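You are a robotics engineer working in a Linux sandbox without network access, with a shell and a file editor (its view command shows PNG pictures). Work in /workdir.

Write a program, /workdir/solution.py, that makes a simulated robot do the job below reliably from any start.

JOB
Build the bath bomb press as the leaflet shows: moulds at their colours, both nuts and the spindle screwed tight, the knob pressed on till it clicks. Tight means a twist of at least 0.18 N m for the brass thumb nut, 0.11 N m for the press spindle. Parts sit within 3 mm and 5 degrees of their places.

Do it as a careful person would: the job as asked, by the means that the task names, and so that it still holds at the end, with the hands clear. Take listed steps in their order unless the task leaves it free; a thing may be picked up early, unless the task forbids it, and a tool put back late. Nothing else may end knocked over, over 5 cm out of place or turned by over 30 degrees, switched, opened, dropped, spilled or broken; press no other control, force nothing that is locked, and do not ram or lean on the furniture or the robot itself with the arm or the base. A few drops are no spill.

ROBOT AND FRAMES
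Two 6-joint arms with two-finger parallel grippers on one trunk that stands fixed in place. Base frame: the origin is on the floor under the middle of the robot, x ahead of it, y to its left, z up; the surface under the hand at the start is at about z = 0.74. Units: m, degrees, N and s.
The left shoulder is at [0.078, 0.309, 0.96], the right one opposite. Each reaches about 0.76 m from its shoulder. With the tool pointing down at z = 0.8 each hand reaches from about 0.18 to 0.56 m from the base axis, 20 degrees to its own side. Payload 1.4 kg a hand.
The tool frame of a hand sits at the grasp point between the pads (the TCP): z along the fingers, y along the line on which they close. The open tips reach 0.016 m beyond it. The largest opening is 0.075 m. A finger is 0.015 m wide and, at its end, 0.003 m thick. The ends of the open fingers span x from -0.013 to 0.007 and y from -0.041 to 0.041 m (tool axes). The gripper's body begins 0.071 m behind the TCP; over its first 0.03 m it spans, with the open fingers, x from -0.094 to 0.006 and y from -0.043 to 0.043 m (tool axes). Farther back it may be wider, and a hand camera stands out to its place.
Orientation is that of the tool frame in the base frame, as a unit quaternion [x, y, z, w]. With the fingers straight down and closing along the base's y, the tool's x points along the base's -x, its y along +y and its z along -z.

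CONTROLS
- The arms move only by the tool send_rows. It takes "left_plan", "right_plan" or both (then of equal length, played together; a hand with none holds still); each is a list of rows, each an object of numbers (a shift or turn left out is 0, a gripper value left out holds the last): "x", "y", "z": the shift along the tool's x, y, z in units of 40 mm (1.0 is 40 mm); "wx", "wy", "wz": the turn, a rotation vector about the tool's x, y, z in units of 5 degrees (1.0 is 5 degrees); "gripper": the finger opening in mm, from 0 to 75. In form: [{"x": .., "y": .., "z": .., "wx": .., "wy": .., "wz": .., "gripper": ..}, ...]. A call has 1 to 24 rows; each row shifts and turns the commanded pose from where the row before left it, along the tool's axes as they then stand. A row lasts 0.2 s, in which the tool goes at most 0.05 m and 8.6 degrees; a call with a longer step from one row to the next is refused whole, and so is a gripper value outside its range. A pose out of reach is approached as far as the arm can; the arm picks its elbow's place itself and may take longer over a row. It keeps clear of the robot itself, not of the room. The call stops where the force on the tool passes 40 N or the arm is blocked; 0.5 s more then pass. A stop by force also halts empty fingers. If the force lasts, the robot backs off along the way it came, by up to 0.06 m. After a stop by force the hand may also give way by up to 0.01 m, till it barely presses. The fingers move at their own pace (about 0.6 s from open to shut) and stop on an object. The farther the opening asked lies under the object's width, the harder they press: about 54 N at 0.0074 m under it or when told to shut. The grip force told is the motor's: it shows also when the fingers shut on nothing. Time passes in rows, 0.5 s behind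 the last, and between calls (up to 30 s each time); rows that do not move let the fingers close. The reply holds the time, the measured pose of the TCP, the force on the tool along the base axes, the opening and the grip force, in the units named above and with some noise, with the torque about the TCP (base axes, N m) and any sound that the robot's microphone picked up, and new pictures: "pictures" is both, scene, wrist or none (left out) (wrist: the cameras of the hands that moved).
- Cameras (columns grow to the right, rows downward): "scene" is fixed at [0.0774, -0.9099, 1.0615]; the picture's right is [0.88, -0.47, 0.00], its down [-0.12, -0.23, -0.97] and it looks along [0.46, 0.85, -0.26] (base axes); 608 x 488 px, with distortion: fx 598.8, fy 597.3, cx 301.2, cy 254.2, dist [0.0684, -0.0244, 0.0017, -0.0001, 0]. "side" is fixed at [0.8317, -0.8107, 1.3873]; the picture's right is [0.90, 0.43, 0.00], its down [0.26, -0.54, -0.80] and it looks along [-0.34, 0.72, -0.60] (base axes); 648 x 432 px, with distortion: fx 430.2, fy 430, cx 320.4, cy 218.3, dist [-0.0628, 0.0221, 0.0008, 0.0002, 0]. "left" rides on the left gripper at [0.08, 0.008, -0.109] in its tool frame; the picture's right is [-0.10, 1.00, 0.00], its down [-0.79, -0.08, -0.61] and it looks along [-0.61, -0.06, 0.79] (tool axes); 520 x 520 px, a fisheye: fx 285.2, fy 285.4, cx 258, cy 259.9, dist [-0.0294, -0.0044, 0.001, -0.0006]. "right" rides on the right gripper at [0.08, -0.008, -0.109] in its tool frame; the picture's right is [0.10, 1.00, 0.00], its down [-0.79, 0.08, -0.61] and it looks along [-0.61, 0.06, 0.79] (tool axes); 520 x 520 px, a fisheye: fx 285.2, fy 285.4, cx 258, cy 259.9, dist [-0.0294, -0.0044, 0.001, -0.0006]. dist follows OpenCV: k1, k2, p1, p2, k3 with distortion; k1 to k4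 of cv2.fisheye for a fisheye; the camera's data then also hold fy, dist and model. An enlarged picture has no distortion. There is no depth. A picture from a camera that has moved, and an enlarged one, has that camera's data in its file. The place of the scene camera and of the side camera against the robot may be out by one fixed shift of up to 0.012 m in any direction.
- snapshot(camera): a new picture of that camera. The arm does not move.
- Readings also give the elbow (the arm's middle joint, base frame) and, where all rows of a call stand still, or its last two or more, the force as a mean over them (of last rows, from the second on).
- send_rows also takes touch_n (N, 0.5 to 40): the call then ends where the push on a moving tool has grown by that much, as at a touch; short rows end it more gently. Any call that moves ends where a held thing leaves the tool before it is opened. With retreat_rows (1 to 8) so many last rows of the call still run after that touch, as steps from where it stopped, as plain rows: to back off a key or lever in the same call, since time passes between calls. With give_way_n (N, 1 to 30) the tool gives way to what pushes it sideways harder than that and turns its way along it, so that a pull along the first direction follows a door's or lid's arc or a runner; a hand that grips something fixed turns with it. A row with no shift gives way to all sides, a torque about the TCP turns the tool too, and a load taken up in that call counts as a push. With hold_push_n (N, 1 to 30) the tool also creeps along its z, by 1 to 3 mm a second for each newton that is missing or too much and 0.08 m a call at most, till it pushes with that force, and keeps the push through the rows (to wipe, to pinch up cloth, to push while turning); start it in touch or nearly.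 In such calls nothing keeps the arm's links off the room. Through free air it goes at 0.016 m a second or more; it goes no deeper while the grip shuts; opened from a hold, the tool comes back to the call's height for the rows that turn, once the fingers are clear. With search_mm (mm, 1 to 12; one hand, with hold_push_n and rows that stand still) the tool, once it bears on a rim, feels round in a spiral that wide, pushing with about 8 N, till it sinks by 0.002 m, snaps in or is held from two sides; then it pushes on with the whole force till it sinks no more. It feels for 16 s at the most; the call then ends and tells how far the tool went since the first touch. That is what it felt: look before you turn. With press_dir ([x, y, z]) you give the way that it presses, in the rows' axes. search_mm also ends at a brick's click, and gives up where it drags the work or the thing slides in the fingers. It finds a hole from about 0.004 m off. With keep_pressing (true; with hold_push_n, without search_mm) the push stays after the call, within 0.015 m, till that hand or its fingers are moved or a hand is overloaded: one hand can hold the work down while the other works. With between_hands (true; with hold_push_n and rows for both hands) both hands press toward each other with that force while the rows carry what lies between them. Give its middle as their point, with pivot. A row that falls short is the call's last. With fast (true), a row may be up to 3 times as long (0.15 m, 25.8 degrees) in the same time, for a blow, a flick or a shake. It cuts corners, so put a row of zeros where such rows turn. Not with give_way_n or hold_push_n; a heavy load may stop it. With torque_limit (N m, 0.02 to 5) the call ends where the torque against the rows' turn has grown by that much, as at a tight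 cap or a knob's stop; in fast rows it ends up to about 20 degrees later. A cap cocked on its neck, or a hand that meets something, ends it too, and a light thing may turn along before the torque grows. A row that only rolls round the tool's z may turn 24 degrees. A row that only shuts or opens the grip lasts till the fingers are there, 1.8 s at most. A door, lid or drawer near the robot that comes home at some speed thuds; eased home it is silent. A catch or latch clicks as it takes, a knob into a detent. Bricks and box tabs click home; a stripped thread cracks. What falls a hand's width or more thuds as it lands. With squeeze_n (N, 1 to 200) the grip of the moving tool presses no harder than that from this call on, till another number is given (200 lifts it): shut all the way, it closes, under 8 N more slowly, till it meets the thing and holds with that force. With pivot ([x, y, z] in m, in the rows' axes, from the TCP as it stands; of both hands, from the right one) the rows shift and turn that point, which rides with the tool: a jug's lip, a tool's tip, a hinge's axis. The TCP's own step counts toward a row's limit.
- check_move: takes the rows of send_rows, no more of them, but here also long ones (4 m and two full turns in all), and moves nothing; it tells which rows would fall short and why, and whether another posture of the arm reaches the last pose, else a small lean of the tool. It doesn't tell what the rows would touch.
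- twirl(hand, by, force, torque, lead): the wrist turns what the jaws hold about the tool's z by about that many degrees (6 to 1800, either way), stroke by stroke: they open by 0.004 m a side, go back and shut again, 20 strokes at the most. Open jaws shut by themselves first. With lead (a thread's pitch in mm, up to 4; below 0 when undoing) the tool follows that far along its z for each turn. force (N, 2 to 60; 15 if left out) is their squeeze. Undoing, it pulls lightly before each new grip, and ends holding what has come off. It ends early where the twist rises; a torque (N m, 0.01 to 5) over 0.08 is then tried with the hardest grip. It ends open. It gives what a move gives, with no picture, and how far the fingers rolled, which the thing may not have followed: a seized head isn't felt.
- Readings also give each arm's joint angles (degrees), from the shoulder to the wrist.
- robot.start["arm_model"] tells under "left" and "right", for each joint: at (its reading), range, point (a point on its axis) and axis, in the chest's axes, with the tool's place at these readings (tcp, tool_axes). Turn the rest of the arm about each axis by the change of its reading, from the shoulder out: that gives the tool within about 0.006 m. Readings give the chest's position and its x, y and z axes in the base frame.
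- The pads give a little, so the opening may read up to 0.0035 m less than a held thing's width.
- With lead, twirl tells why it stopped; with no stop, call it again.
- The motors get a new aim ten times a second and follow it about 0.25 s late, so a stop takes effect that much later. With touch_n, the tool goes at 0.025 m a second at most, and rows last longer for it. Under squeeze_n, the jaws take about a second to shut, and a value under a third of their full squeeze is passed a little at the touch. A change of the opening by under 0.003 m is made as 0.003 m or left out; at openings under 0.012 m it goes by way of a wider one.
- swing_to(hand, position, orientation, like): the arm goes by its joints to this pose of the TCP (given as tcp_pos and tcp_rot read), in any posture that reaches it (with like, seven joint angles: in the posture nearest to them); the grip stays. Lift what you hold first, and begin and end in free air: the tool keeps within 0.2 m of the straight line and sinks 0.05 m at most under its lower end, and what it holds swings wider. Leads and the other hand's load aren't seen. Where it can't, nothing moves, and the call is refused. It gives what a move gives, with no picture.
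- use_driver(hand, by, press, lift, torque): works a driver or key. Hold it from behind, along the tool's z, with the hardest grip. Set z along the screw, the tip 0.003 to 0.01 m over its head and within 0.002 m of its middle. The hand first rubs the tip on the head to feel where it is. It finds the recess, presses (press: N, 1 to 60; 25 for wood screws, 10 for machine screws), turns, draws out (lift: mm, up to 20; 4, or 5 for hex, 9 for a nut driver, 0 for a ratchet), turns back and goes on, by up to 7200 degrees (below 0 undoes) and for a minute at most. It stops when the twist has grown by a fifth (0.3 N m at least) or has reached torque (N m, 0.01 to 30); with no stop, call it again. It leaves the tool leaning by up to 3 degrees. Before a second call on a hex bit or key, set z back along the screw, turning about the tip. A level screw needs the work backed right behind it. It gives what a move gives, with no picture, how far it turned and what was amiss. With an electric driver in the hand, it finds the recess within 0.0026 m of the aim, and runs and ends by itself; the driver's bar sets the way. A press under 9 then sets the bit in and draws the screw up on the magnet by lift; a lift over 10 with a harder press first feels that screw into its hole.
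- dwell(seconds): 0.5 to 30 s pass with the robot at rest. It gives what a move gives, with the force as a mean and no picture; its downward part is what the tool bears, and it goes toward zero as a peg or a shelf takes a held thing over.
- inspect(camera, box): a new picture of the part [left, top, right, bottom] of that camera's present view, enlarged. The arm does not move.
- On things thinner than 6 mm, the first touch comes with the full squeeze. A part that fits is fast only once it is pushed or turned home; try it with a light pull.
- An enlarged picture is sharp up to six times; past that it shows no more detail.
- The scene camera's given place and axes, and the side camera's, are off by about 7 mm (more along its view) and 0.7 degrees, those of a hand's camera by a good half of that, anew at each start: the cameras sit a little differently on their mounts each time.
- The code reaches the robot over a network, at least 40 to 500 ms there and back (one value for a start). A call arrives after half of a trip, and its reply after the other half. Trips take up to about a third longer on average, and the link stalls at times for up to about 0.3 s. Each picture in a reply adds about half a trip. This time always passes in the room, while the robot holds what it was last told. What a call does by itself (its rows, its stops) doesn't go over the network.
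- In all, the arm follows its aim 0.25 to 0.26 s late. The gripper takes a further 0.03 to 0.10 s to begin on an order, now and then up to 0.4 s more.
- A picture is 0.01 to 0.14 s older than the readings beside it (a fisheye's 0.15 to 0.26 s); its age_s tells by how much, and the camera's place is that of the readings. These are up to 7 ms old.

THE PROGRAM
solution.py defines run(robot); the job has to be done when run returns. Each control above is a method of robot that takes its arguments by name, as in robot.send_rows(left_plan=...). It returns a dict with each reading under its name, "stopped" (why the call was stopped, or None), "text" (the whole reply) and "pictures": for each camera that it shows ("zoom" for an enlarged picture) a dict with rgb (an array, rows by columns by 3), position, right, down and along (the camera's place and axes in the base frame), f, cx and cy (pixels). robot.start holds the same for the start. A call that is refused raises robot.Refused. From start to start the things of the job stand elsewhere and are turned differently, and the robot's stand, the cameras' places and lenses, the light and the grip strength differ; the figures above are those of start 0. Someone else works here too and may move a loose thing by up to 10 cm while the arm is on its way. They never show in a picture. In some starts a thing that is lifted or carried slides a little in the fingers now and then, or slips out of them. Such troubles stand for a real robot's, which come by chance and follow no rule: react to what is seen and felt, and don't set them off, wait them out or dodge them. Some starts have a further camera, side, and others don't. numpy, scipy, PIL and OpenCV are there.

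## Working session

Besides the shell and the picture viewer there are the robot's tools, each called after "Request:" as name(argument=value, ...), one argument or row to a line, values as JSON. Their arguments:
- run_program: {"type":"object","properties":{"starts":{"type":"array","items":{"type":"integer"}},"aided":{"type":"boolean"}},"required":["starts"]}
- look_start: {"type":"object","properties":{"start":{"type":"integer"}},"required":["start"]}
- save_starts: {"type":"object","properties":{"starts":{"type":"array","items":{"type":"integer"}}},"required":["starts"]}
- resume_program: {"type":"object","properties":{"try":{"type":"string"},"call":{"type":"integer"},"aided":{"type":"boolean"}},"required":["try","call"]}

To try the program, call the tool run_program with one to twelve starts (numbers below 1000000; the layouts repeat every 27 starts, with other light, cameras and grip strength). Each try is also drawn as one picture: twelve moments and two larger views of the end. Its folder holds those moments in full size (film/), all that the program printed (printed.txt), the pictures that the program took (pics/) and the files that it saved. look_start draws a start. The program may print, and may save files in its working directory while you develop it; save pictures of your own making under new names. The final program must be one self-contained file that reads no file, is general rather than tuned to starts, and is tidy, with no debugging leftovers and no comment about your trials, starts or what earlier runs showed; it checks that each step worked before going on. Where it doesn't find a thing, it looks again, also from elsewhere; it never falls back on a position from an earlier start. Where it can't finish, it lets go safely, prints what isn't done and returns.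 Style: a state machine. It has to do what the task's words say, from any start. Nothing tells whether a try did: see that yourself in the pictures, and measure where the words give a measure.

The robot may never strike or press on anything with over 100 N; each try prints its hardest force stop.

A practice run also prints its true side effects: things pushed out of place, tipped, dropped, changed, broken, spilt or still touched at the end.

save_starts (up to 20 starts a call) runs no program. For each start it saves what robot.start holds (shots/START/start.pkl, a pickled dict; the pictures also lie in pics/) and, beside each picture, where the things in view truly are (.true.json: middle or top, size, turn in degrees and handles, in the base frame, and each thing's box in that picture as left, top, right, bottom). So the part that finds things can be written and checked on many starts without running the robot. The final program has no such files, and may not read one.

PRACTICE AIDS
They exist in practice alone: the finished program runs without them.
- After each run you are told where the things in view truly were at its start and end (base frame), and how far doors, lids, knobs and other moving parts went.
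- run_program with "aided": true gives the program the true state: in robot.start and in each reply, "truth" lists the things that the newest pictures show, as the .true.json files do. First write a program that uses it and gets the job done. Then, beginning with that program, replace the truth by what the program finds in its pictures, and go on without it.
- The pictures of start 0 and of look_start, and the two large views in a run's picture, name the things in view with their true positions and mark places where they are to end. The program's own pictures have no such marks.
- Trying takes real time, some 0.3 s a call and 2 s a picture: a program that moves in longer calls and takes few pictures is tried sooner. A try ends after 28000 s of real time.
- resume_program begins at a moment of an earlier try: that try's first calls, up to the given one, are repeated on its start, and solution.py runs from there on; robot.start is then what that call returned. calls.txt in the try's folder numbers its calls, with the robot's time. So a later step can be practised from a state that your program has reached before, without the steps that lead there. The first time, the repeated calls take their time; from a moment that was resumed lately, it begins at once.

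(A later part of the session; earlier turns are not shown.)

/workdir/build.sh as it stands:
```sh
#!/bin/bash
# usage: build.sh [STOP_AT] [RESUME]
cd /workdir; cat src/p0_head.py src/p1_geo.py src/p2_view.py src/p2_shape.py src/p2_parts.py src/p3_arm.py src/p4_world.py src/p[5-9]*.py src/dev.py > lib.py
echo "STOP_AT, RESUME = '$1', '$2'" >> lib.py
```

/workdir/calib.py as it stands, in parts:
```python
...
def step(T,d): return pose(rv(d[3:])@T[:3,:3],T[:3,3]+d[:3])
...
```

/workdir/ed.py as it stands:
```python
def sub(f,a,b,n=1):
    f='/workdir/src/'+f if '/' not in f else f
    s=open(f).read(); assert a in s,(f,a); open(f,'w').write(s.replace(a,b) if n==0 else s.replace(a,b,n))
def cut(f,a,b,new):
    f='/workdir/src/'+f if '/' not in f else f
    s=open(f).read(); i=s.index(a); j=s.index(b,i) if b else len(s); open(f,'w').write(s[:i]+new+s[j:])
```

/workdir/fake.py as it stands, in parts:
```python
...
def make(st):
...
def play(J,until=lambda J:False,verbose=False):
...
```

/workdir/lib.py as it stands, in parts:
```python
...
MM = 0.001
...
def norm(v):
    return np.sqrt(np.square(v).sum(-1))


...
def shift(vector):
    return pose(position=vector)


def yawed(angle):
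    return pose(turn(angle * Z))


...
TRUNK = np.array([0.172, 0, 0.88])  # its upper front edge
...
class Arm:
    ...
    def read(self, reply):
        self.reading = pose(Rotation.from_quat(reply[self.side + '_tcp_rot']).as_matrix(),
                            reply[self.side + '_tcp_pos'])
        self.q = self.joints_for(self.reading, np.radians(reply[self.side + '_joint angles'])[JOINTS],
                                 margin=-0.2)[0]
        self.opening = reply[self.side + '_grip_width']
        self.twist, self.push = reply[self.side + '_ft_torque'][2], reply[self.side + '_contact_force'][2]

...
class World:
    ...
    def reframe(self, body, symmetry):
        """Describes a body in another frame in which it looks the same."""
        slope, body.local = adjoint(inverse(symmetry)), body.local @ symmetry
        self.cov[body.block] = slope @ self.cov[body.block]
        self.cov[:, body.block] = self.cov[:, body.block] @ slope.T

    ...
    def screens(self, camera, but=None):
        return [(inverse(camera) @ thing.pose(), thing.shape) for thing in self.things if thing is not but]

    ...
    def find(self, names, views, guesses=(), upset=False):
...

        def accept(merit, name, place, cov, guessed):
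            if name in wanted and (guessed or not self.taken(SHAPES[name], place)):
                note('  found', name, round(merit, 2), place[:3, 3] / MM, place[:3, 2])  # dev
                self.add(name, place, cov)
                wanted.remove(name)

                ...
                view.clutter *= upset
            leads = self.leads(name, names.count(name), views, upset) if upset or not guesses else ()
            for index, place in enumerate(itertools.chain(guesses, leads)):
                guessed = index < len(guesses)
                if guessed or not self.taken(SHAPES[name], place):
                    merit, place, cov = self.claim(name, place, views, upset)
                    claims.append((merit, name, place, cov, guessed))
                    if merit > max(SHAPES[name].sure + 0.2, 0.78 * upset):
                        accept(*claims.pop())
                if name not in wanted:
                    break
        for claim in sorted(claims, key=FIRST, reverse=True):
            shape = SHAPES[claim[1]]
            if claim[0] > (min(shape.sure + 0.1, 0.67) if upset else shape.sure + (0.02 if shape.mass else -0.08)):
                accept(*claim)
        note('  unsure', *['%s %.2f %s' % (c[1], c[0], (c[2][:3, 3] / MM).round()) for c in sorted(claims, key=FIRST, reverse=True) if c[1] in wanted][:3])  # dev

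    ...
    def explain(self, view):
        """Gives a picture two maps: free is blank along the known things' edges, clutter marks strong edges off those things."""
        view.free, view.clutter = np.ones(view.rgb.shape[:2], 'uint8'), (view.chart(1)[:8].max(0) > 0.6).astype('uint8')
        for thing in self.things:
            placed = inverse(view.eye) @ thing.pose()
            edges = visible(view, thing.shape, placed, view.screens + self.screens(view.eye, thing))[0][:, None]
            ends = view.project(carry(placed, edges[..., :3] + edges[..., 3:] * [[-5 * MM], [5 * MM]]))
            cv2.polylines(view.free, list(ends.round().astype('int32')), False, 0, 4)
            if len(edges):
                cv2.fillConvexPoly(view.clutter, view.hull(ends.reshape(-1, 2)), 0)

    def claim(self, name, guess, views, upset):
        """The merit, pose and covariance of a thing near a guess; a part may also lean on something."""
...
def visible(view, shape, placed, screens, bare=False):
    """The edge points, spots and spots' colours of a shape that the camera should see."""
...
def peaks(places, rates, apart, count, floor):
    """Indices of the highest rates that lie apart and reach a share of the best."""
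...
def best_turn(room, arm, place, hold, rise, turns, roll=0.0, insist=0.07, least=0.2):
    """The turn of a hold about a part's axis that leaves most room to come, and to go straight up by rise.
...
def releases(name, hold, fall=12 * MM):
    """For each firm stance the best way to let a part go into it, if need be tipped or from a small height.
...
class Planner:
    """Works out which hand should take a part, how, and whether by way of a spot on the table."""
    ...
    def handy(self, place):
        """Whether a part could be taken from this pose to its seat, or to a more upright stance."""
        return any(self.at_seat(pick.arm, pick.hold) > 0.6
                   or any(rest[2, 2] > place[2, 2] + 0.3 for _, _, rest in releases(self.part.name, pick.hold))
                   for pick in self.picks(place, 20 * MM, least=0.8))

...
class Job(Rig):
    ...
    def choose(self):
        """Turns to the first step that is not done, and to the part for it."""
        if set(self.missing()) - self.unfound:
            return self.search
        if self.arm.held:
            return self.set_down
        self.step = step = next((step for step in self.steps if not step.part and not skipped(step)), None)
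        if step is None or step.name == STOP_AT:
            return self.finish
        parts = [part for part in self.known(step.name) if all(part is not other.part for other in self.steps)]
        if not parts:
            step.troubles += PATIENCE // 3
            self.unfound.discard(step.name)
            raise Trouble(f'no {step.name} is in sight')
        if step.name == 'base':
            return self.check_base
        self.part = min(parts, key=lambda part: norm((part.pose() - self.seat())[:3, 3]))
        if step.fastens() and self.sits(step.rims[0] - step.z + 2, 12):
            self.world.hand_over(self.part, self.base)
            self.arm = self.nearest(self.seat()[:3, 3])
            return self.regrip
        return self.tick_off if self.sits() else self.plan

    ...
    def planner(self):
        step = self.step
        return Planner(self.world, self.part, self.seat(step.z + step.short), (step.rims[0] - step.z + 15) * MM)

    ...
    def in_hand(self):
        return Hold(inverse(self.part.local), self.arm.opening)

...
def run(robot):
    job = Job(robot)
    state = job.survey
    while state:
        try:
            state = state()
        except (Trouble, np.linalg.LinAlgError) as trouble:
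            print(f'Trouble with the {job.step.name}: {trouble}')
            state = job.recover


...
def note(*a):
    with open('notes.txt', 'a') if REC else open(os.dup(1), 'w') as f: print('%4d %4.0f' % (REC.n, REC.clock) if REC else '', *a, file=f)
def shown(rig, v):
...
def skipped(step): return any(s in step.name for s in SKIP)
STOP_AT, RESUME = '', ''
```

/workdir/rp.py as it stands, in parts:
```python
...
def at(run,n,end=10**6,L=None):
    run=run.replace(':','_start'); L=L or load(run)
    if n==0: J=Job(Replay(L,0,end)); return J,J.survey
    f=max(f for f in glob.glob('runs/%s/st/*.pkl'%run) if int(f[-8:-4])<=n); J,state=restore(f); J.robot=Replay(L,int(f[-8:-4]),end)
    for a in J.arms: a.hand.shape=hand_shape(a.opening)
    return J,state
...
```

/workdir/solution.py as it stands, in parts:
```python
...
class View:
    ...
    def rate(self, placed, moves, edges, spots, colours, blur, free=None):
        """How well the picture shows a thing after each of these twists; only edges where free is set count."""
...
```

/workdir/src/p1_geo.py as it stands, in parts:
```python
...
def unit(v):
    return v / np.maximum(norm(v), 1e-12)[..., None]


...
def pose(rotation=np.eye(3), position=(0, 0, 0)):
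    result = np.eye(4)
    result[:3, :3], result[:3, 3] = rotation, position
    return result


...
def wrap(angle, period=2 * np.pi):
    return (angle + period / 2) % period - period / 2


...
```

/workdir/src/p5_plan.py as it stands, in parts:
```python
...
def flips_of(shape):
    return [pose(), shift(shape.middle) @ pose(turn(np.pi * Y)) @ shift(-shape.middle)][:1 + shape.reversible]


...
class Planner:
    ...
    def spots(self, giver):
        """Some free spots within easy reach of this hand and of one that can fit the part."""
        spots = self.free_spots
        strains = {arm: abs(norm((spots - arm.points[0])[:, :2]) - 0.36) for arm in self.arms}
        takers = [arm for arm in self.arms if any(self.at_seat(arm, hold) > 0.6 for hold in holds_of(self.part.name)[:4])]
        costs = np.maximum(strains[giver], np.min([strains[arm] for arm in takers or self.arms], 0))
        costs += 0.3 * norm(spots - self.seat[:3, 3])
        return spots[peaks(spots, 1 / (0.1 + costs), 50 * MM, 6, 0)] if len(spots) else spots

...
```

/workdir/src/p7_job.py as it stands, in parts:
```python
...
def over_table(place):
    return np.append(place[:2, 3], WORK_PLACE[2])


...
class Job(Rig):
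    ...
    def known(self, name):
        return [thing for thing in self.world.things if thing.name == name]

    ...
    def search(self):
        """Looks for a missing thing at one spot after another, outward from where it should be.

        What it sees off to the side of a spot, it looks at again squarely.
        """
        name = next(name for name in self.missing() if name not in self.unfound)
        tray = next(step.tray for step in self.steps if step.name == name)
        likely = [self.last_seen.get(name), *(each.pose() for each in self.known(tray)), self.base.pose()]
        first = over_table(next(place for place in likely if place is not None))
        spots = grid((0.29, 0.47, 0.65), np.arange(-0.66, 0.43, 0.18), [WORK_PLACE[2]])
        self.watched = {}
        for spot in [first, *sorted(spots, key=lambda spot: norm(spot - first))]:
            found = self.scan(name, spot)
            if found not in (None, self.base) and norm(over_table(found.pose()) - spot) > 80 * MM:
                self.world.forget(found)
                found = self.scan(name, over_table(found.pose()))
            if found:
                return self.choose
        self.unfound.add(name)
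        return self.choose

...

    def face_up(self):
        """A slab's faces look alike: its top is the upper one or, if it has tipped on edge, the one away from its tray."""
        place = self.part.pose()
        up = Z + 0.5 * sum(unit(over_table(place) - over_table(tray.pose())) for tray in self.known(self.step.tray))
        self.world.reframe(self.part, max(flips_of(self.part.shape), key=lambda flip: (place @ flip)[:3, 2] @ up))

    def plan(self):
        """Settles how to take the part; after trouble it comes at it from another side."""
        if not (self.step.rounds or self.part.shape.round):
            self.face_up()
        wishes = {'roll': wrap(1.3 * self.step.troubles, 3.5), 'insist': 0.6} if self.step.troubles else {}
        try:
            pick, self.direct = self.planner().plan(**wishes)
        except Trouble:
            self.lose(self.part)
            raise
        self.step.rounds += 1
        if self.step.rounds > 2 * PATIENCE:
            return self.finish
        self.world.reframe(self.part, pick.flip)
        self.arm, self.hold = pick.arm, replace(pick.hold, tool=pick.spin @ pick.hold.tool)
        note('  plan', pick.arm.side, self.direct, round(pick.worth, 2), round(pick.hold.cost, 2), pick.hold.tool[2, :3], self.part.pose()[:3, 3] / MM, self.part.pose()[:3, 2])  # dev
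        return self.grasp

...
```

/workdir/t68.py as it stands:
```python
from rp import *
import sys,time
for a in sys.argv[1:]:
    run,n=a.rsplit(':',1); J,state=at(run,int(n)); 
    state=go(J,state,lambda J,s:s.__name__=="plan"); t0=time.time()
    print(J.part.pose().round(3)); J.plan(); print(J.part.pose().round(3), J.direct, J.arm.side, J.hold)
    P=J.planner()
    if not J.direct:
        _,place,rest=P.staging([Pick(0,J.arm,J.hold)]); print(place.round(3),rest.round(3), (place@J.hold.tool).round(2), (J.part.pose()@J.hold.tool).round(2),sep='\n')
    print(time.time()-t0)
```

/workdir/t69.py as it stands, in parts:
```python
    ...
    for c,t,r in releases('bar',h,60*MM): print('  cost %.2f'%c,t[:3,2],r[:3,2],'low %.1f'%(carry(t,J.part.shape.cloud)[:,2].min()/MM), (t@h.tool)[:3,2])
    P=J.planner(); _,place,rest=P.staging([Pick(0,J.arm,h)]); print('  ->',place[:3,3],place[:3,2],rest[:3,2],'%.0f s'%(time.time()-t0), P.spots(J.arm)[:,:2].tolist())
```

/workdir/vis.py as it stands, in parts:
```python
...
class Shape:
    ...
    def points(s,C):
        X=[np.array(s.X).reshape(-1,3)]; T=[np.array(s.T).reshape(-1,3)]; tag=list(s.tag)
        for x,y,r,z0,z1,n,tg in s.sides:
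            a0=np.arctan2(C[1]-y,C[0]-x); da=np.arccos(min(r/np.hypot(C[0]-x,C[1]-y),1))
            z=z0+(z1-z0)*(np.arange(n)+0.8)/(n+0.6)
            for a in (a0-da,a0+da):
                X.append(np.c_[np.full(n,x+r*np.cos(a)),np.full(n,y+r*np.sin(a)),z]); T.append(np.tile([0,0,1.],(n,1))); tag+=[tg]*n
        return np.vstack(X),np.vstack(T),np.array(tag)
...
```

```bash
cd /workdir && cat > t70.py <<'E'
from rp import *
import sys,time
for a in sys.argv[1:]:
    run,n=a.rsplit(':',1); J,state=at(run,int(n)); t0=time.time(); lib.note=lambda *a:None
    h=J.in_hand(); c,tipped,rest=next(releases('bar',h)); P=J.planner(); hold=replace(h,tool=tipped@h.tool); out=[]
    S=P.free_spots; S=S[peaks(S,np.ones(len(S)),39*MM,100,0)]
    for spot in S:
        for k in (0,1):
            w,yaw=best_turn(P.room,J.arm,shift(spot),hold,30*MM,[yawed(k*np.pi)],least=0.2)
            if yaw is not None: out.append('(%d,%d,%d:%.1f,%d)'%(spot[0]/MM,spot[1]/MM,k,w,P.handy(shift(spot)@yaw@rest)))
    print(a,len(S),*out,'%.0f s'%(time.time()-t0))
print((S[:,:2]/MM).round().tolist())
E
./py t70.py 032:163:525 032:163:570 032:163:589 032:163:607; cat src/p3_arm.py | sed -n 1,155p
```

```text
032:163:525 20 1 s
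032:163:570 19 (260,-500,0:1.0,1) (260,-459,0:1.3,1) (260,-419,0:1.4,1) (260,-379,0:1.4,1) (480,-119,1:1.4,1) 1 s
032:163:589 19 (480,-119,1:1.7,1) 1 s
032:163:607 19 (380,-500,1:0.7,1) (380,-379,1:0.6,1) (480,-119,1:0.8,1) 1 s
[[260.0, -500.0], [260.0, -460.0], [260.0, -420.0], [260.0, -380.0], [300.0, -500.0], [300.0, -460.0], [300.0, -420.0], [300.0, -380.0], [340.0, -500.0], [340.0, -460.0], [340.0, -420.0], [340.0, -380.0], [380.0, -500.0], [380.0, -460.0], [380.0, -420.0], [380.0, -380.0], [400.0, -120.0], [440.0, -120.0], [480.0, -120.0]]


# ---------------------------------------------------------------- arms

JOINTS = [0, 1, 3, 4, 5, 6]
LINK_MASS = np.array([0, 1.4, 1.0, 0.45, 0.4, 0.7])
FLEX = np.array([0, 0.04, 0.2, 0.4, 1.5, 0]) * DEG
FRICTION = np.array([0.11, 0.25, 0.21, 0.18, 0.13, 0.13]) * DEG
TRUNK = np.array([0.172, 0, 0.88])  # its upper front edge
MID_REACH = np.array([0.42, 0, -0.01])  # from the shoulder; the readings are true there


class Arm:
    """One arm: its joints as read and as commanded, and where its tool truly is.

    errors holds joint offsets, link flex per N m, drift with posture, and the stand's twist.
    """

    def __init__(self, start, side):
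        model, chest = start['arm_model'][side], np.array(start['chest position'])
        self.side = side
        self.rest = np.radians(model['at'])[JOINTS]
        self.limits = np.radians(model['range'])[JOINTS]
        self.points = np.array(model['point'])[JOINTS] + chest
        self.axes = unit(np.array(model['axis'])[JOINTS])
        self.skews = np.array([skew(axis) for axis in self.axes])
        self.rest_tool = pose(Rotation.from_matrix(np.transpose(model['tool_axes'])).as_matrix(),
                              np.array(model['tcp']) + chest)
        self.errors = np.concatenate([np.zeros(6), FLEX, np.zeros(12)])
        self.held = None
        self.read(start)
        self.seen_from = self.q
        self.relax()

    def relax(self):
        """Takes the command to lie where the arm is."""
        self.aim, self.goal, self.sense = self.q, self.q, np.zeros(6)

    def read(self, reply):
        self.reading = pose(Rotation.from_quat(reply[self.side + '_tcp_rot']).as_matrix(),
                            reply[self.side + '_tcp_pos'])
        self.q = self.joints_for(self.reading, np.radians(reply[self.side + '_joint angles'])[JOINTS],
                                 margin=-0.2)[0]
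        self.opening = reply[self.side + '_grip_width']
        self.twist, self.push = reply[self.side + '_ft_torque'][2], reply[self.side + '_contact_force'][2]

    def empty(self):
        return self.opening < 4 * MM

    def chain(self, q):
        """The tool's pose and each joint's axis and place at these angles."""
        angle = (q - self.rest)[:, None, None]
        links = np.tile(np.eye(4), (6, 1, 1))
        links[:, :3, :3] += np.sin(angle) * self.skews + (1 - np.cos(angle)) * self.skews @ self.skews
        links[:, :3, 3] = self.points - np.einsum('jab,jb->ja', links[:, :3, :3], self.points)
        for j in range(1, 6):
            links[j] = links[j - 1] @ links[j]
        axes = np.einsum('jab,jb->ja', links[:, :3, :3], self.axes)
        points = np.einsum('jab,jb->ja', links[:, :3, :3], self.points) + links[:, :3, 3]
        return links[5] @ self.rest_tool, axes, points

    def weight_torques(self, q):
        tool, axes, points = self.chain(q)
        middles = np.vstack([(points[:4] + points[1:5]) / 2, points[5], carry(tool, np.array([-0.04, 0, -0.1]))])
        load = self.held.shape.mass if self.held else 0.0
        mass = np.cumsum(LINK_MASS[::-1])[::-1] + load
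        moment = np.cumsum((LINK_MASS[:, None] * middles)[::-1], 0)[::-1] + load * tool[:3, 3]
        lever = moment - mass[:, None] * points
        return 9.81 * (axes[:, 1] * lever[:, 0] - axes[:, 0] * lever[:, 1])

    def bend(self, q):
        return self.errors[:6] + self.errors[6:12] * self.weight_torques(q) + self.errors[12:18]

    def pose(self, q=None):
        q = self.q if q is None else q
        return from_twist(self.errors[18:]) @ self.chain(q + self.bend(q))[0]

    def screws(self, q):
        _, axes, points = self.chain(q)
        return np.hstack([np.cross(points, axes), axes]).T

    def jacobian(self, size):
        screws = adjoint(from_twist(self.errors[18:])) @ self.screws(self.q + self.bend(self.q))
        result = np.zeros((6, size))
        result[:, self.block] = np.hstack([screws, screws * self.weight_torques(self.q), screws, np.eye(6)])
        return result

    def nudge(self, step):
        self.errors += step

    def joints_for(self, target, q, margin=3 * DEG):
        """Joint angles that put the unbent arm's tool at target, and how far they miss it."""
        for _ in range(30):
            tool, axes, points = self.chain(q)
            miss = np.concatenate([target[:3, 3] - tool[:3, 3], 0.2 * to_twist(target @ inverse(tool))[3:]])
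            if norm(miss) < 2e-5:
                break
            slope = np.hstack([np.cross(axes, tool[:3, 3] - points), 0.2 * axes]).T
            step = slope.T @ np.linalg.solve(slope @ slope.T + (1e-6 + 0.02 * miss @ miss) * np.eye(6), miss)
            q = np.clip(q + step * min(1, 0.5 / abs(step).max()), self.limits[:, 0] + margin, self.limits[:, 1] - margin)
        return q, norm(miss)

    def solve(self, target, q=None):
        """Readings at which the tool is truly at target; None if that is out of easy reach."""
        target = inverse(from_twist(self.errors[18:])) @ target
        wrist = carry(target @ inverse(self.rest_tool), self.points[5])
        if norm(wrist - self.points[1]) > 0.62:
            return None
        bent, miss = self.joints_for(target, self.rest if q is None else q, margin=-5 * DEG)
        q = bent - self.bend(bent - self.errors[:6])
        return q if miss < 0.1 * MM and self.ease(q) > 0 else None

    def roll(self, q):
        """The last joint's angle, counted the way that screws go in."""
        return q[5] * np.sign(self.axes[5] @ self.rest_tool[:3, 2])

    def ease(self, q):
        """How far the joints, read and true, are from their limits and from a stretched elbow, and the hand from the trunk."""
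        both = np.array([q, q + self.errors[:6] + np.linalg.solve(self.screws(q), self.errors[18:])])
        hand = carry(self.chain(q)[0], hand_shape(60 * MM).cloud)
        trunk = min((hand - TRUNK)[:, ::2].max(1).min(), hand[:, 0].min() - 0.03, norm((hand - self.points[0])[:, :2]).min() - 0.1)
        return min((both - self.limits[:, 0]).min() - 2 * DEG, (self.limits[:, 1] - both).min() - 2 * DEG,
                   ((both[:, 2] - np.array([22, 18]) * DEG) * (0.6, 1)).min(), trunk / (2 * MM) * DEG)

    def strain(self):
        """How much farther the tool is from its command than friction and its load account for."""
        load = self.held.shape.mass if self.held else 0.0
        return norm((self.chain(self.aim)[0] - self.reading)[:3, 3]) - (15 + 45 * load) * MM

    def rows(self, path):
        """Rows that take the joints through these angles, one row each.

        The command (aim) runs ahead of each joint (goal) by its friction, the way that it turns (sense).
        """
        rows, before = [], self.chain(self.aim)[0]
        for q in path:
            sense = np.clip(self.sense + (q - self.goal) / (0.04 * DEG), -1, 1)
            self.aim = self.aim + q - self.goal + FRICTION * (sense - self.sense)
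            self.goal, self.sense, after = q, sense, self.chain(self.aim)[0]
            step = to_twist(inverse(before) @ after) / spread(40, 5)
            rows.append(dict(zip(('x', 'y', 'z', 'wx', 'wy', 'wz'), step.tolist())))
            before = after
        return rows

    def lengths(self, path):
        """How far the tool goes on each leg of a path, turns counted in."""
        tools = [self.chain(q)[0] for q in path]
        steps = np.array([to_twist(inverse(a) @ b) for a, b in itertools.pairwise(tools)])
        return np.maximum(norm(steps[:, :3]), 0.33 * norm(steps[:, 3:]))

    def spaced(self, corners, shares):
        """The joints at these shares of a path's length, and that length."""
        path = np.vstack([np.linspace(a, b, 2 + int(abs(b - a).max() / (8 * DEG))) for a, b in itertools.pairwise(corners)])
        marks = np.append(0, np.cumsum(self.lengths(path) + 1e-7))
        return np.column_stack([np.interp(shares * marks[-1], marks, joint) for joint in path.T]), marks[-1]
```

```bash
cd /workdir && cp -r src bak/src_v8 && cat > e1.py <<'E'
from ed import *
sub('p5_plan.py','''        """Some free spots within easy reach of this hand and of one that can fit the part."""
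        spots = self.free_spots
''','''        """Some free spots within easy reach of this hand and of one that can fit the part; a slab needs more choice."""
        spots, (apart, count) = self.free_spots, (50 * MM, 6) if self.shape.round else (15 * MM, 50)
''')
sub('p5_plan.py','''1 / (0.1 + costs), 50 * MM, 6, 0)]''','''1 / (0.1 + costs), apart, count, 0)]''')
cut('p7_job.py','    def face_up(self):','        wishes = {\'roll\': wrap(','''    def face_up(self, part, aside):
        """Where a part's two faces look alike, its top is the upper one or, if it is on edge, the one that looks aside."""
        up = Z + 0.5 * aside
        self.world.reframe(part, max(flips_of(part.shape), key=lambda flip: (part.pose() @ flip)[:3, 2] @ up))

    def plan(self):
        """Settles how to take the part; after trouble it comes at it from another side.

        A slab that is first found on edge has tipped off its tray, so its top looks away from there.
        """
        if not (self.step.rounds or self.part.shape.round):
            for tray in self.known(self.step.tray):
                self.face_up(self.part, unit(over_table(self.part.pose()) - over_table(tray.pose())))
''')
sub('p7_job.py','''            if found:
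                return self.choose
''','''            if found:
                self.face_up(found, self.last_seen.get(name, pose())[:3, 2])
                return self.choose
''')
E
./py e1.py && ./build.sh && sed -i 's/, P.spots(J.arm)\[:,:2\].tolist())/)/' t69.py && ./py t69.py 032:163:525 032:163:570 032:163:589 032:163:607 029:109:434 028:100:331 | grep -v cost; ./py t68.py 032:163:513 | tail -22; cat src/p1_geo.py
```

```text
032:163:525 set_down
[-24.15 -21.82   7.24] [ 0.98  0.18 -0.01] [-0.01 -0.   -1.  ] 0.0136
  -> [ 0.39 -0.12  0.76] [1. 0. 0.] [1. 0. 0.] 2 s
032:163:570 set_down
[-16.1    0.13   6.98] [0.98 0.18 0.01] [ 0.01 -0.   -1.  ] 0.0139
  -> [ 0.49 -0.12  0.75] [0.75 0.   0.66] [0. 0. 1.] 1 s
032:163:589 set_down
[-21.86   3.2    7.  ] [ 0.98 -0.17  0.  ] [ 0.   -0.01 -1.  ] 0.0138
  -> [ 0.49 -0.12  0.75] [0.75 0.   0.66] [0. 0. 1.] 1 s
032:163:607 set_down
[-19.59   5.39   6.99] [ 0.94 -0.34  0.  ] [-0. -0. -1.] 0.0138
  -> [ 0.39 -0.36  0.75] [0.75 0.   0.66] [0. 0. 1.] 1 s
029:109:434 set_down
[24.15 -3.99  6.68] [-0.98  0.22  0.01] [-0.01  0.01 -1.  ] 0.014
  -> [ 0.47 -0.12  0.75] [0.75 0.   0.66] [0. 0. 1.] 0 s
028:100:331 set_down
[-0.74 -5.46 15.21] [ 0.07  0.34 -0.94] [ 1.   -0.    0.07] 0.0442
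  -> [ 0.4  -0.14  0.75] [0. 0. 1.] [0. 0. 1.] 1 s
 [-1.   -0.    0.04  0.76]
 [ 0.    0.    0.    1.  ]] False right Hold(tool=array([[ 0.16,  0.42,  0.89, -0.02],
       [-0.98,  0.  ,  0.17, -0.02],
       [ 0.07, -0.91,  0.42,  0.  ],
       [ 0.  ,  0.  ,  0.  ,  1.  ]]), width=np.float64(0.014), cost=1.89, square=False, spare=np.float64(0.016604964682882892))
[[ 0.    0.    1.    0.43]
 [ 0.    1.    0.   -0.12]
 [-1.    0.    0.    0.76]
 [ 0.    0.    0.    1.  ]]
[[ 0.    0.    1.    0.43]
 [ 0.    1.    0.   -0.12]
 [-1.    0.    0.    0.76]
 [ 0.    0.    0.    1.  ]]
[[ 0.07 -0.91  0.42  0.44]
 [-0.98  0.    0.17 -0.14]
 [-0.16 -0.42 -0.89  0.77]
 [ 0.    0.    0.    1.  ]]
[[ 0.08 -0.89  0.46  0.69]
 [-0.98 -0.    0.17 -0.18]
 [-0.15 -0.46 -0.87  0.77]
 [ 0.    0.    0.    1.  ]]
5.800095081329346


# ---------------------------------------------------------------- poses

def norm(v):
    return np.sqrt(np.square(v).sum(-1))


def unit(v):
    return v / np.maximum(norm(v), 1e-12)[..., None]


def skew(v):
    return np.array([[0, -v[2], v[1]], [v[2], 0, -v[0]], [-v[1], v[0], 0]])


def turn(vector):
    angle, k = norm(vector) + 1e-12, skew(vector)
    return np.eye(3) + np.sin(angle) / angle * k + (1 - np.cos(angle)) / angle ** 2 * k @ k


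def pose(rotation=np.eye(3), position=(0, 0, 0)):
    result = np.eye(4)
    result[:3, :3], result[:3, 3] = rotation, position
    return result


def shift(vector):
    return pose(position=vector)


def yawed(angle):
    return pose(turn(angle * Z))


def inverse(t):
    return pose(t[:3, :3].T, -t[:3, :3].T @ t[:3, 3])


def carry(t, points):
    return points @ t[:3, :3].T + t[:3, 3]


def from_twist(twist):
    return pose(turn(twist[3:]), twist[:3])


def to_twist(t):
    return np.concatenate([t[:3, 3], Rotation.from_matrix(t[:3, :3]).as_rotvec()])


def adjoint(t):
    result = np.zeros((6, 6))
    result[:3, :3] = result[3:, 3:] = t[:3, :3]
    result[:3, 3:] = skew(t[:3, 3]) @ t[:3, :3]
    return result


def spread(millimetres, degrees):
    """Standard deviations of a twist."""
    return np.concatenate([np.ones(3) * millimetres * MM, np.ones(3) * degrees * DEG])


def wrap(angle, period=2 * np.pi):
    return (angle + period / 2) % period - period / 2


def bearing(vector):
    return np.arctan2(vector[1], vector[0])


def aimed(heading, tilt=0.0, lean=0.0):
    """Tool axes, fingers down: the camera looks along heading, tilt swings the tips that way."""
    return turn(heading * Z) @ turn(lean * X) @ turn(-tilt * Y) @ np.diag([-1.0, 1.0, -1.0])
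```

```bash
cd /workdir && cat > final.py <<'E'
import re,ast,builtins
names='p0_head p1_geo p2_view p2_shape p2_parts p3_arm p4_world p5_plan p6_rig p7_job p8_run'.split()
s=''.join(open(f'src/{n}.py').read() for n in names)
s=''.join(l for l in s.splitlines(True) if not l.rstrip().endswith('# dev'))
for a,b in ((' and not skipped(step)',''),(' or step.name == STOP_AT','')):
    assert s.count(a)==1; s=s.replace(a,b)
for w in 'note(','shown(','REC','STOP_AT','skipped','pickle','open(': assert w not in s,w
open('tidy.py','w').write(s)
t=ast.parse(s)
words=re.findall(r'\w+',s)
from collections import Counter
c=Counter(words)
defs=[n.name for n in ast.walk(t) if isinstance(n,(ast.FunctionDef,ast.ClassDef))]+[n.id for n in ast.walk(t) if isinstance(n,ast.Name) and isinstance(n.ctx,ast.Store)]+[n.attr for n in ast.walk(t) if isinstance(n,ast.Attribute) and isinstance(n.ctx,ast.Store)]
print('once:',sorted({d for d in defs if c[d]==1}))
for f in ast.walk(t):
    if isinstance(f,ast.FunctionDef):
        st={n.id for n in ast.walk(f) if isinstance(n,ast.Name) and isinstance(n.ctx,ast.Store)}|{a.arg for a in f.args.args}
        ld={n.id for n in ast.walk(f) if isinstance(n,ast.Name) and isinstance(n.ctx,ast.Load)}
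        if st-ld-{'_','self'}: print('unused in',f.name,st-ld-{'_','self'})
print(len(s.splitlines()),'lines; longest',max(map(len,s.splitlines())), 'over 130:',[i+1 for i,l in enumerate(s.splitlines()) if len(l)>130])
E
./py final.py; cat src/p2_view.py src/p2_shape.py
```

```text
once: []
unused in accept {'merit'}
2254 lines; longest 132 over 130: [677, 1102]


# ---------------------------------------------------------------- pictures

GAMMA = 2.2
# Against the grey gripper: log red/green, log blue/green, their spreads, least and most log brightness.
PALETTE = {'pink': (0.61, 0.24, 0.12, 0.05, -9, 9), 'yellow': (0.17, -1.45, 0.06, 0.35, -9, 9),
           'teal': (-1.15, 0.02, 0.3, 0.06, -9, 9), 'red': (0.88, 0.04, 0.18, 0.09, -9, 9),
           'brass': (0.19, -1.0, 0.07, 0.22, -9, 9), 'blue': (-0.33, 0.19, 0.08, 0.05, -9, 9),
           'white': (0.0, -0.02, 0.04, 0.05, 0.55, 9), 'cream': (0.01, -0.1, 0.03, 0.03, 0.4, 9),
           'black': (-0.03, 0.02, 0.07, 0.09, -9, 0.7), 'steel': (-0.03, 0.0, 0.06, 0.04, 0.2, 9),
           'mirror': (0.03, -0.11, 0.06, 0.1, 0.1, 1.1)}
COLOURS = list(PALETTE)


class View:
    """A hand camera's picture with its lens; focus is the place that it was taken to search."""

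    def __init__(self, picture):
        self.rgb, self.focus = picture['rgb'], None
        self.size = np.array(self.rgb.shape[1::-1])
        self.focal = np.array([picture['f'], picture['fy']])
        self.centre = np.array([picture['cx'], picture['cy']])
        self.bends = [*picture['dist'][::-1], 1]
        self.light = cv2.GaussianBlur((self.rgb.astype('float32') + 6) ** GAMMA, (0, 0), 0.7)
        self.charts = {}

    def project(self, points):
        out = norm(points[..., :2]) + 1e-9
        angle = np.arctan2(out, points[..., 2])
        bent = angle * np.polyval(self.bends, np.minimum(angle ** 2, 2))
        return points[..., :2] * (bent / out)[..., None] * self.focal + self.centre

    def inside(self, pixels, margin=4):
        framed = ((pixels > margin) & (pixels < self.size - 1 - margin)).all(-1)
        return framed & (norm(pixels - self.centre) < self.focal[0] - margin)

    def sample(self, image, pixels):
        flat = pixels.astype('float32').reshape(len(pixels), -1, 2)
        found = cv2.remap(image, flat[..., 0], flat[..., 1], cv2.INTER_LINEAR, borderMode=cv2.BORDER_REPLICATE)
        return found.reshape(pixels.shape[:-1] + (-1,))

    def trace(self, placed, edges):
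        """Pixels and normals of edge points, and how a twist of the thing moves them along the normals."""
        points = edges[:, :3]
        pixels = self.project(carry(placed, points))
        moves = np.array([self.project(carry(placed, points + 1e-5 * axis)) - pixels for axis in np.eye(3)]) / 1e-5
        normals = unit(np.einsum('anb,na->nb', moves, edges[:, 3:]))[:, ::-1] * (-1, 1)
        slope = np.einsum('anb,nb->na', moves, normals)
        return pixels, normals, np.hstack([slope, np.cross(points, slope)])

    def nearest_edges(self, pixels, normals, reach):
        """How far along each normal the picture has an edge, and how strong that is."""
        steps = np.arange(-reach - 1.5, reach + 1.51, 0.5)
        beside = np.array([-1.5, 0, 1.5])[:, None] * (normals[:, None, None, ::-1] * (-1, 1))
        profile = self.sample(self.light, pixels[:, None, None] + steps[:, None, None] * normals[:, None, None] + beside).mean(2)
        rise = norm((profile[:, 4:] - profile[:, :-4]) * profile.mean(1, keepdims=True) ** (0.5 / GAMMA - 1)) / (4 * GAMMA)
        steps, middle = steps[3:-3], rise[:, 1:-1]
        peaks = (middle >= rise[:, :-2]) & (middle > rise[:, 2:]) & (middle > 0.25 * middle.max(1, keepdims=True))
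        merit = peaks * np.sqrt(middle) * np.exp(-0.5 * (steps / (0.7 * reach + 0.5)) ** 2)
        best = merit.argmax(1)
        before, top, after = (rise[np.arange(len(best)), best + k] for k in range(3))
        offsets = steps[best] + np.clip(0.25 * (before - after) / np.minimum(before - 2 * top + after, -1e-6), -0.5, 0.5)
        return offsets, top * peaks.any(1)

    def chart(self, blur):
        """Eight maps of edges by direction, then one map for each colour."""
        if blur not in self.charts:
            if not self.charts:
                self.charts[0] = np.concatenate([edge_maps(self.light), colour_maps(self.light)])
            self.charts[blur] = np.array([cv2.GaussianBlur(layer, (0, 0), blur) for layer in self.charts[0]])
            self.charts[blur][:8] *= np.sqrt(max(blur, 1))
        return self.charts[blur]

    def hull(self, pixels):
        return cv2.convexHull(pixels.round().astype('int32'))

    def clutter_round(self, pixels):
        """The share of a band round these pixels that shows strong edges of unknown things."""
        hull, band = self.hull(pixels), np.zeros_like(self.clutter)
        cv2.polylines(band, [hull], True, 1, 30)
        cv2.polylines(band, [hull], True, 0, 6)
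        cv2.fillConvexPoly(band, hull, 0)
        return (self.clutter * band).sum() / band.sum()

    def rate(self, placed, moves, edges, spots, colours, blur, free=None):
        """How well the picture shows a thing after each of these twists; only edges where free is set count."""
        normals = self.trace(placed, edges)[1]
        layers = np.concatenate([np.round(np.arctan2(normals[:, 1], normals[:, 0]) * 8 / np.pi).astype(int) % 8, 8 + colours])
        points, chart, rates = np.vstack([edges[:, :3], spots]).astype('float32'), self.chart(blur), []
        for batch in np.array_split(moves, 1 + len(moves) // 1000):
            turned = placed[:3, :3] @ Rotation.from_rotvec(batch[:, 3:]).as_matrix()
            pixels = self.project(points @ turned.transpose(0, 2, 1) + carry(placed, batch[:, None, :3]))
            pixels = np.clip(pixels + 0.5, 0, self.size - 1).astype(int)
            found = chart[layers, pixels[..., 1], pixels[..., 0]]
            if free is not None:
                found[:, :len(edges)] *= free[pixels[..., 1], pixels[..., 0]][:, :len(edges)]
            rates.append(found[:, :len(edges)].mean(1) * (0.2 + coloured(found[:, len(edges):], colours)))
        return np.concatenate(rates)


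def coloured(matches, colours):
    """How well a thing's spots have their colours; half of a mirror shows what lies round it."""
    share = 0.5 if COLOURS.index('mirror') in colours else 1
    return np.minimum(matches.mean(-1) / share, 1) if len(colours) else 0.8


def edge_maps(light):
    level = light ** (0.5 / GAMMA)
    across, down = cv2.Sobel(level, cv2.CV_32F, 1, 0) / 8, cv2.Sobel(level, cv2.CV_32F, 0, 1) / 8
    rises = np.array([norm(across * np.cos(a) + down * np.sin(a)) for a in np.arange(8) * np.pi / 8], 'float32')
    rises = np.maximum(rises - np.roll(rises, 4, 0), 0)
    return rises / (rises + 0.4)


def colour_maps(light):
    logs = np.log(light) / GAMMA
    logs -= np.median(logs[395:500:3, 200:330:3], axis=(0, 1))
    red, blue, level = logs[..., 0] - logs[..., 1], logs[..., 2] - logs[..., 1], logs.mean(2)
    return np.array([np.clip(0.5 + 3 * np.minimum(level - least, most - level), 0, 1)
                     / (1 + ((((red - r) / dr) ** 2 + ((blue - b) / db) ** 2) / 7) ** 2)
                     for r, b, dr, db, least, most in PALETTE.values()])


# ---------------------------------------------------------------- shapes

class Shape:
    """A thing's edges, coloured spots and solids in its own frame, given in millimetres.

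    Of a smooth thing only the contour shows; its upper edges run anticlockwise, its lower ones clockwise.
    A deck is the height at which other things may come to lie on it. A long thing looks much the same
    when it is shifted along its length by slide; span is how far from its middle the posts pass through it.
    A fit counts as a sighting if its merit is over sure.
    """

    def __init__(self, mass=0.0, round=False, reversible=False, smooth=False, deck=None, slide=0, sure=0.5):
        self.mass, self.round, self.reversible, self.smooth, self.deck = mass, round, reversible, smooth, deck
        self.slide, self.sure = np.diag(spread((0, slide, 0), 0) ** 2), sure
        self.span = 0.0
        self.edges = np.zeros((0, 6))
        self.spots = np.zeros((0, 3))
        self.colours = np.zeros(0, int)
        self.sides, self.tubes, self.hulls = [], [], []
        self.cloud = np.zeros((0, 3))

    def line(self, *corners, spacing=8):
        for a, b in itertools.pairwise(np.array(corners, float)):
            count = max(2, int(norm(b - a) / spacing + 0.5))
            points = a + (b - a) * ((np.arange(count) + 0.8) / (count + 0.6))[:, None]
            self.edges = np.vstack([self.edges, np.hstack([points * MM, np.tile(unit(b - a), (count, 1))])])

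    def rectangle(self, x0, x1, y0, y1, z, spacing=8):
        self.line((x0, y0, z), (x1, y0, z), (x1, y1, z), (x0, y1, z), (x0, y0, z), spacing=spacing)

    def ring(self, radius, z, x=0, y=0):
        points = circle(radius, z, x, y, int(12 + radius))
        along = unit(np.roll(points, -1, 0) - np.roll(points, 1, 0))
        self.edges = np.vstack([self.edges, np.hstack([points * MM, along])])

    def rings(self, *circles):
        for radius, z in circles:
            self.ring(radius, z)

    def band(self, colour, *circles):
        self.paint(colour, np.vstack([circle(radius, z) for radius, z in circles]))

    def paint(self, colour, points):
        self.spots = np.vstack([self.spots, np.array(points) * MM])
        self.colours = np.append(self.colours, [COLOURS.index(colour)] * len(points))

    def hull(self, corners):
        hull = ConvexHull(np.array(corners, float) * MM)
        self.hulls.append(np.unique(hull.equations.round(6), axis=0))
        for face, others in enumerate(hull.neighbors):
            for k, other in enumerate(others):
                if other > face and hull.equations[face, :3] @ hull.equations[other, :3] < 0.98:
                    a, b = hull.points[np.delete(hull.simplices[face], k)]
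                    self.cloud = np.vstack([self.cloud, np.linspace(a, b, 2 + int(norm(b - a) / (12 * MM)))])

    def box(self, x0, x1, y0, y1, z0, z1, outlined=True):
        self.hull(list(itertools.product((x0, x1), (y0, y1), (z0, z1))))
        for z in (z0, z1) * outlined:
            self.rectangle(x0, x1, y0, y1, z)

    def tube(self, radius, z0, z1, x=0, y=0, bore=0, outlined=True):
        self.tubes.append(np.array([x, y, bore, radius, z0, z1]) * MM)
        rings = [circle(radius, z, x, y, 6 + int(radius / 3)) for z in np.linspace(z0, z1, 2 + int((z1 - z0) / 15))]
        self.cloud = np.vstack([self.cloud, np.vstack(rings) * MM])
        if outlined:
            self.sides.append(self.tubes[-1])

    @cached_property
    def middle(self):
        return (self.cloud.min(0) + self.cloud.max(0)) / 2

    @cached_property
    def centre(self):
        """The centre of mass."""
        if not self.round:
            return self.middle
        _, _, bore, radius, z0, z1 = np.transpose(self.tubes)
        return np.average((z0 + z1) / 2, weights=(radius ** 2 - bore ** 2) * (z1 - z0)) * Z

    @cached_property
    def radius(self):
        return norm(self.cloud - self.middle).max()

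    def outline(self, eye):
        """Points on the edges, with the edges' directions, and on the flanks as seen from eye."""
        rays = eye - self.edges[:, :3]
        found = [self.edges[np.cross(self.edges[:, 3:], rays)[:, 2] * rays[:, 2] > 0] if self.smooth else self.edges]
        for x, y, _, radius, z0, z1 in self.sides:
            count = 2 + int((z1 - z0) / (7 * MM))
            heights = z0 + (z1 - z0) * (np.arange(count) + 0.8) / (count + 0.6)
            half = np.arccos(min(radius / norm(eye[:2] - (x, y)), 1))
            for angle in bearing(eye[:2] - (x, y)) + np.array([-half, half]):
                found.append([[x + radius * np.cos(angle), y + radius * np.sin(angle), z, 0, 0, 1] for z in heights])
        return np.vstack(found)

    def hides(self, points, eye, grow):
        """Which points the solids, grown by so much, hide from eye."""
        rays, hidden = eye - points + 1e-9, np.zeros(len(points), bool)
        for planes in self.hulls:
            slope = rays @ planes[:, :3].T
            cut = (grow - planes[:, 3] - points @ planes[:, :3].T) / slope
            hidden |= np.where(slope > 0, cut, 1).min(1, initial=1) > np.where(slope < 0, cut, 0).max(1, initial=0)
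        flat = np.square(rays[:, :2]).sum(1)
        for x, y, bore, radius, z0, z1 in self.tubes:
            ends = np.sort((np.array([z0 - grow, z1 + grow]) - points[:, 2:]) / rays[:, 2:])
            out = points[:, :2] - (x, y)
            nearest = -(out * rays[:, :2]).sum(1) / flat
            passing = np.square(out).sum(1) - nearest ** 2 * flat
            outer, inner = (np.sqrt(np.maximum(r * r - passing, 0) / flat) for r in (radius + grow, max(bore - grow, 0)))
            enter = np.maximum(np.maximum(ends[:, 0], 0), nearest - outer)
            leave = np.minimum(np.minimum(ends[:, 1], 1), nearest + outer)
            hidden |= (leave > enter) & ((enter < nearest - inner) | (leave > nearest + inner))
        return hidden

    def gap(self, points):
        """The points' distances from the solids; negative inside."""
        gaps = [(points @ planes[:, :3].T + planes[:, 3]).max(1) for planes in self.hulls]
        for x, y, _, radius, z0, z1 in self.tubes:
            gaps.append(np.maximum(norm(points[:, :2] - (x, y)) - radius, abs(points[:, 2] - (z0 + z1) / 2) - (z1 - z0) / 2))
        return np.min(gaps, 0)


def circle(radius, z, x=0, y=0, count=12):
    angles = (np.arange(count) + 0.5) * 2 * np.pi / count
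    return np.column_stack([x + radius * np.cos(angles), y + radius * np.sin(angles), np.full(count, z)])


def grid(*axes):
    return np.array(list(itertools.product(*axes)), float)
```

```bash
cd /workdir && cat > e1.py <<'E'
from ed import *
sub('p4_world.py','''        def accept(merit, name, place, cov, guessed):
''','''        def accept(claim):
            _, name, place, cov, guessed = claim
''')
sub('p4_world.py',"note('  found', name, round(merit, 2)","note('  found', name, round(claim[0], 2)")
sub('p4_world.py','accept(*claims.pop())','accept(claims.pop())')
sub('p4_world.py','accept(*claim)','accept(claim)')
sub('p8_run.py','(Trouble, np.linalg.LinAlgError)','(Trouble, ValueError, cv2.error)')
sub('p3_arm.py','''        trunk = min((hand - TRUNK)[:, ::2].max(1).min(), hand[:, 0].min() - 0.03, norm((hand - self.points[0])[:, :2]).min() - 0.1)
''','''        trunk = min((hand - TRUNK)[:, ::2].max(1).min(), hand[:, 0].min() - 0.03,
                    norm((hand - self.points[0])[:, :2]).min() - 0.1)
''')
sub('p4_world.py','''            edges = visible(view, thing.shape, placed, view.screens + self.screens(view.eye, thing))[0][:, None]
''','''            edges = visible(view, thing.shape, placed, view.screens + self.screens(view.eye, thing))[0][:, None]
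''')
E
./py e1.py && ./py final.py && awk 'length>128{print NR": "$0}' tidy.py; grep -n "#" tidy.py | cut -c1-170; cat tidy.py src/dev.py > lib.py; echo "STOP_AT, RESUME = '', ''" >> lib.py; ./py fake.py q 28 36; ./build.sh
```

```text
once: []
2256 lines; longest 132 over 130: [1104]
151:         profile = self.sample(self.light, pixels[:, None, None] + steps[:, None, None] * normals[:, None, None] + beside).mean(2)
992:         """Gives a picture two maps: free is blank along the known things' edges, clutter marks strong edges off those things."""
1040:                                   if norm(carry(other.pose(), other.shape.middle) - core[0]) < shape.radius + other.shape.radius)
1104:         rates = view.rate(placed, tries @ ways @ root.T, edges, spots, colours, max(step / 2, 1)) * np.exp(-0.01 * norm(tries) ** 2)
24:# ---------------------------------------------------------------- poses
98:# ---------------------------------------------------------------- pictures
101:# Against the grey gripper: log red/green, log blue/green, their spreads, least and most log brightness.
220:# ---------------------------------------------------------------- shapes
351:# ---------------------------------------------------------------- the kit
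559:# ---------------------------------------------------------------- arms
565:TRUNK = np.array([0.172, 0, 0.88])  # its upper front edge
566:MID_REACH = np.array([0.42, 0, -0.01])  # from the shoulder; the readings are true there
715:# ---------------------------------------------------------------- what is known
1140:# ---------------------------------------------------------------- planning
1145:# Where the pads may take a round part: their height on it, how far ahead of the TCP, and its width there.
1469:# ---------------------------------------------------------------- moving and looking
1471:# How far things may shift unseen: in the fingers, on the table, and as they are let go.
1623:# ---------------------------------------------------------------- the job
1626:# Where the hands look from and where they rest: x, y, z, heading and tilt.
1633:STROKES = 16  # more than any of the threads takes
1695:    # ---- finding the things
1781:    # ---- deciding what to do
1866:    # ---- the base
1932:    # ---- taking a part
2007:    # ---- fitting it
2111:    # ---- fastening it
2207:    # ---- when things go wrong
The press is built.
28 cpu 138 robot 726s looks 206 tlo:l5 ylo:l5 plo:l5 sle:l25 sle:l20 sle:l45 sle:l0 tup:l0 yup:l0 pup:l0 tub:r20 tub:r25 pla:r20 pla:r0 bar:r115 bar:r0 nut:r0 nut:r0 nut:l0 spi:r35 kno:r0
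The press is built.
36 cpu 96 robot 767s looks 213 tlo:l5 ylo:l5 plo:l5 sle:l30 sle:l25 sle:l20 tup:l0 yup:l0 pup:l0 tub:r20 tub:r55 tub:l20 pla:r14 pla:r0 bar:r27 bar:r0 nut:r0 nut:r0 nut:l0 spi:r15 kno:r5
```

```bash
cd /workdir && cat > t71.py <<'E'
from fake import *
import time
_s=Planner.staging; _h=Planner.handy; cnt=[0,0.0]
def handy(s,p):
    t=time.time(); r=_h(s,p); cnt[0]+=1; cnt[1]+=time.time()-t; return r
def staging(s,p):
    t=time.time(); cnt[:]=0,0.0; r=_s(s,p); print(s.part.name,len(p),'%.1f s'%(time.time()-t),cnt,flush=True); return r
Planner.staging=staging; Planner.handy=handy
for st in sys.argv[1:]:
    J=make(st); print(*play(J))
E
./py t71.py 28 & ./py t71.py 36; wait
```

```text
sleeve 10 0.9 s [1, 0.1611311435699463]
sleeve 1 0.9 s [1, 0.1598358154296875]
plate 86 1.1 s [1, 0.3337104320526123]
plate 1 0.8 s [1, 0.37694740295410156]
tube 18 2.6 s [1, 0.2626771926879883]
tube 1 2.4 s [1, 0.17301630973815918]
bar 21 0.4 s [1, 0.019414424896240234]
bar 1 0.7 s [1, 0.05638551712036133]
plate 172 1.0 s [1, 0.34268712997436523]
plate 1 0.8 s [1, 0.35167932510375977]
nut 40 1.2 s [1, 0.34909939765930176]
nut 1 0.9 s [1, 0.3253498077392578]
bar 81 0.5 s [1, 0.019520998001098633]
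bar 1 0.3 s [1, 0.02677130699157715]
nut 38 0.6 s [1, 0.1378006935119629]
nut 1 0.4 s [1, 0.13433384895324707]
The press is built.
tlo:l5 ylo:l5 plo:l5 sle:l25 sle:l20 sle:l45 (400,20|0>0) sle:l0 tup:l0 yup:l0 pup:l0 tub:r20 tub:r25 pla:r20 (400,-119|0>0) pla:r0 bar:r115 (385,-339|49>0) bar:r0 nut:r0 nut:r0 (400,0|0>0) nut:l0 spi:r35 kno:r0
The press is built.
tlo:l5 ylo:l5 plo:l5 sle:l30 sle:l25 sle:l20 tup:l0 yup:l0 pup:l0 tub:r20 tub:r55 (380,0|0>0) tub:l20 pla:r14 (418,-79|19>0) pla:r0 bar:r27 (360,-500|16>0) bar:r0 nut:r0 nut:r0 (400,0|0>0) nut:l0 spi:r15 kno:r5
```

```bash
cd /workdir && cat > e1.py <<'E'
from ed import *
sub('p4_world.py','''        rates = view.rate(placed, tries @ ways @ root.T, edges, spots, colours, max(step / 2, 1)) * np.exp(-0.01 * norm(tries) ** 2)
''','''        rates = view.rate(placed, tries @ ways @ root.T, edges, spots, colours, max(step / 2, 1))
        rates = rates * np.exp(-0.01 * norm(tries) ** 2)
''')
E
./py e1.py && ./build.sh && ./py final.py && cp tidy.py solution.py && ./py -c "import solution; print(solution.run)" && tail -14 solution.py && cp -r src bak/src_v9 && cp tidy.py bak/tidy_v9.py
```

```text
once: []
2257 lines; longest 129 over 130: []
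<function run at 0x7f30d2f52c00>
                self.park(arm)
        undone = [step.name for step in self.steps if not step.part]
        print('Not done: ' + ', '.join(undone) if undone else 'The press is built.')


def run(robot):
    job = Job(robot)
    state = job.survey
    while state:
        try:
            state = state()
        except (Trouble, ValueError, cv2.error) as trouble:
            print(f'Trouble with the {job.step.name}: {trouble}')
            state = job.recover
```

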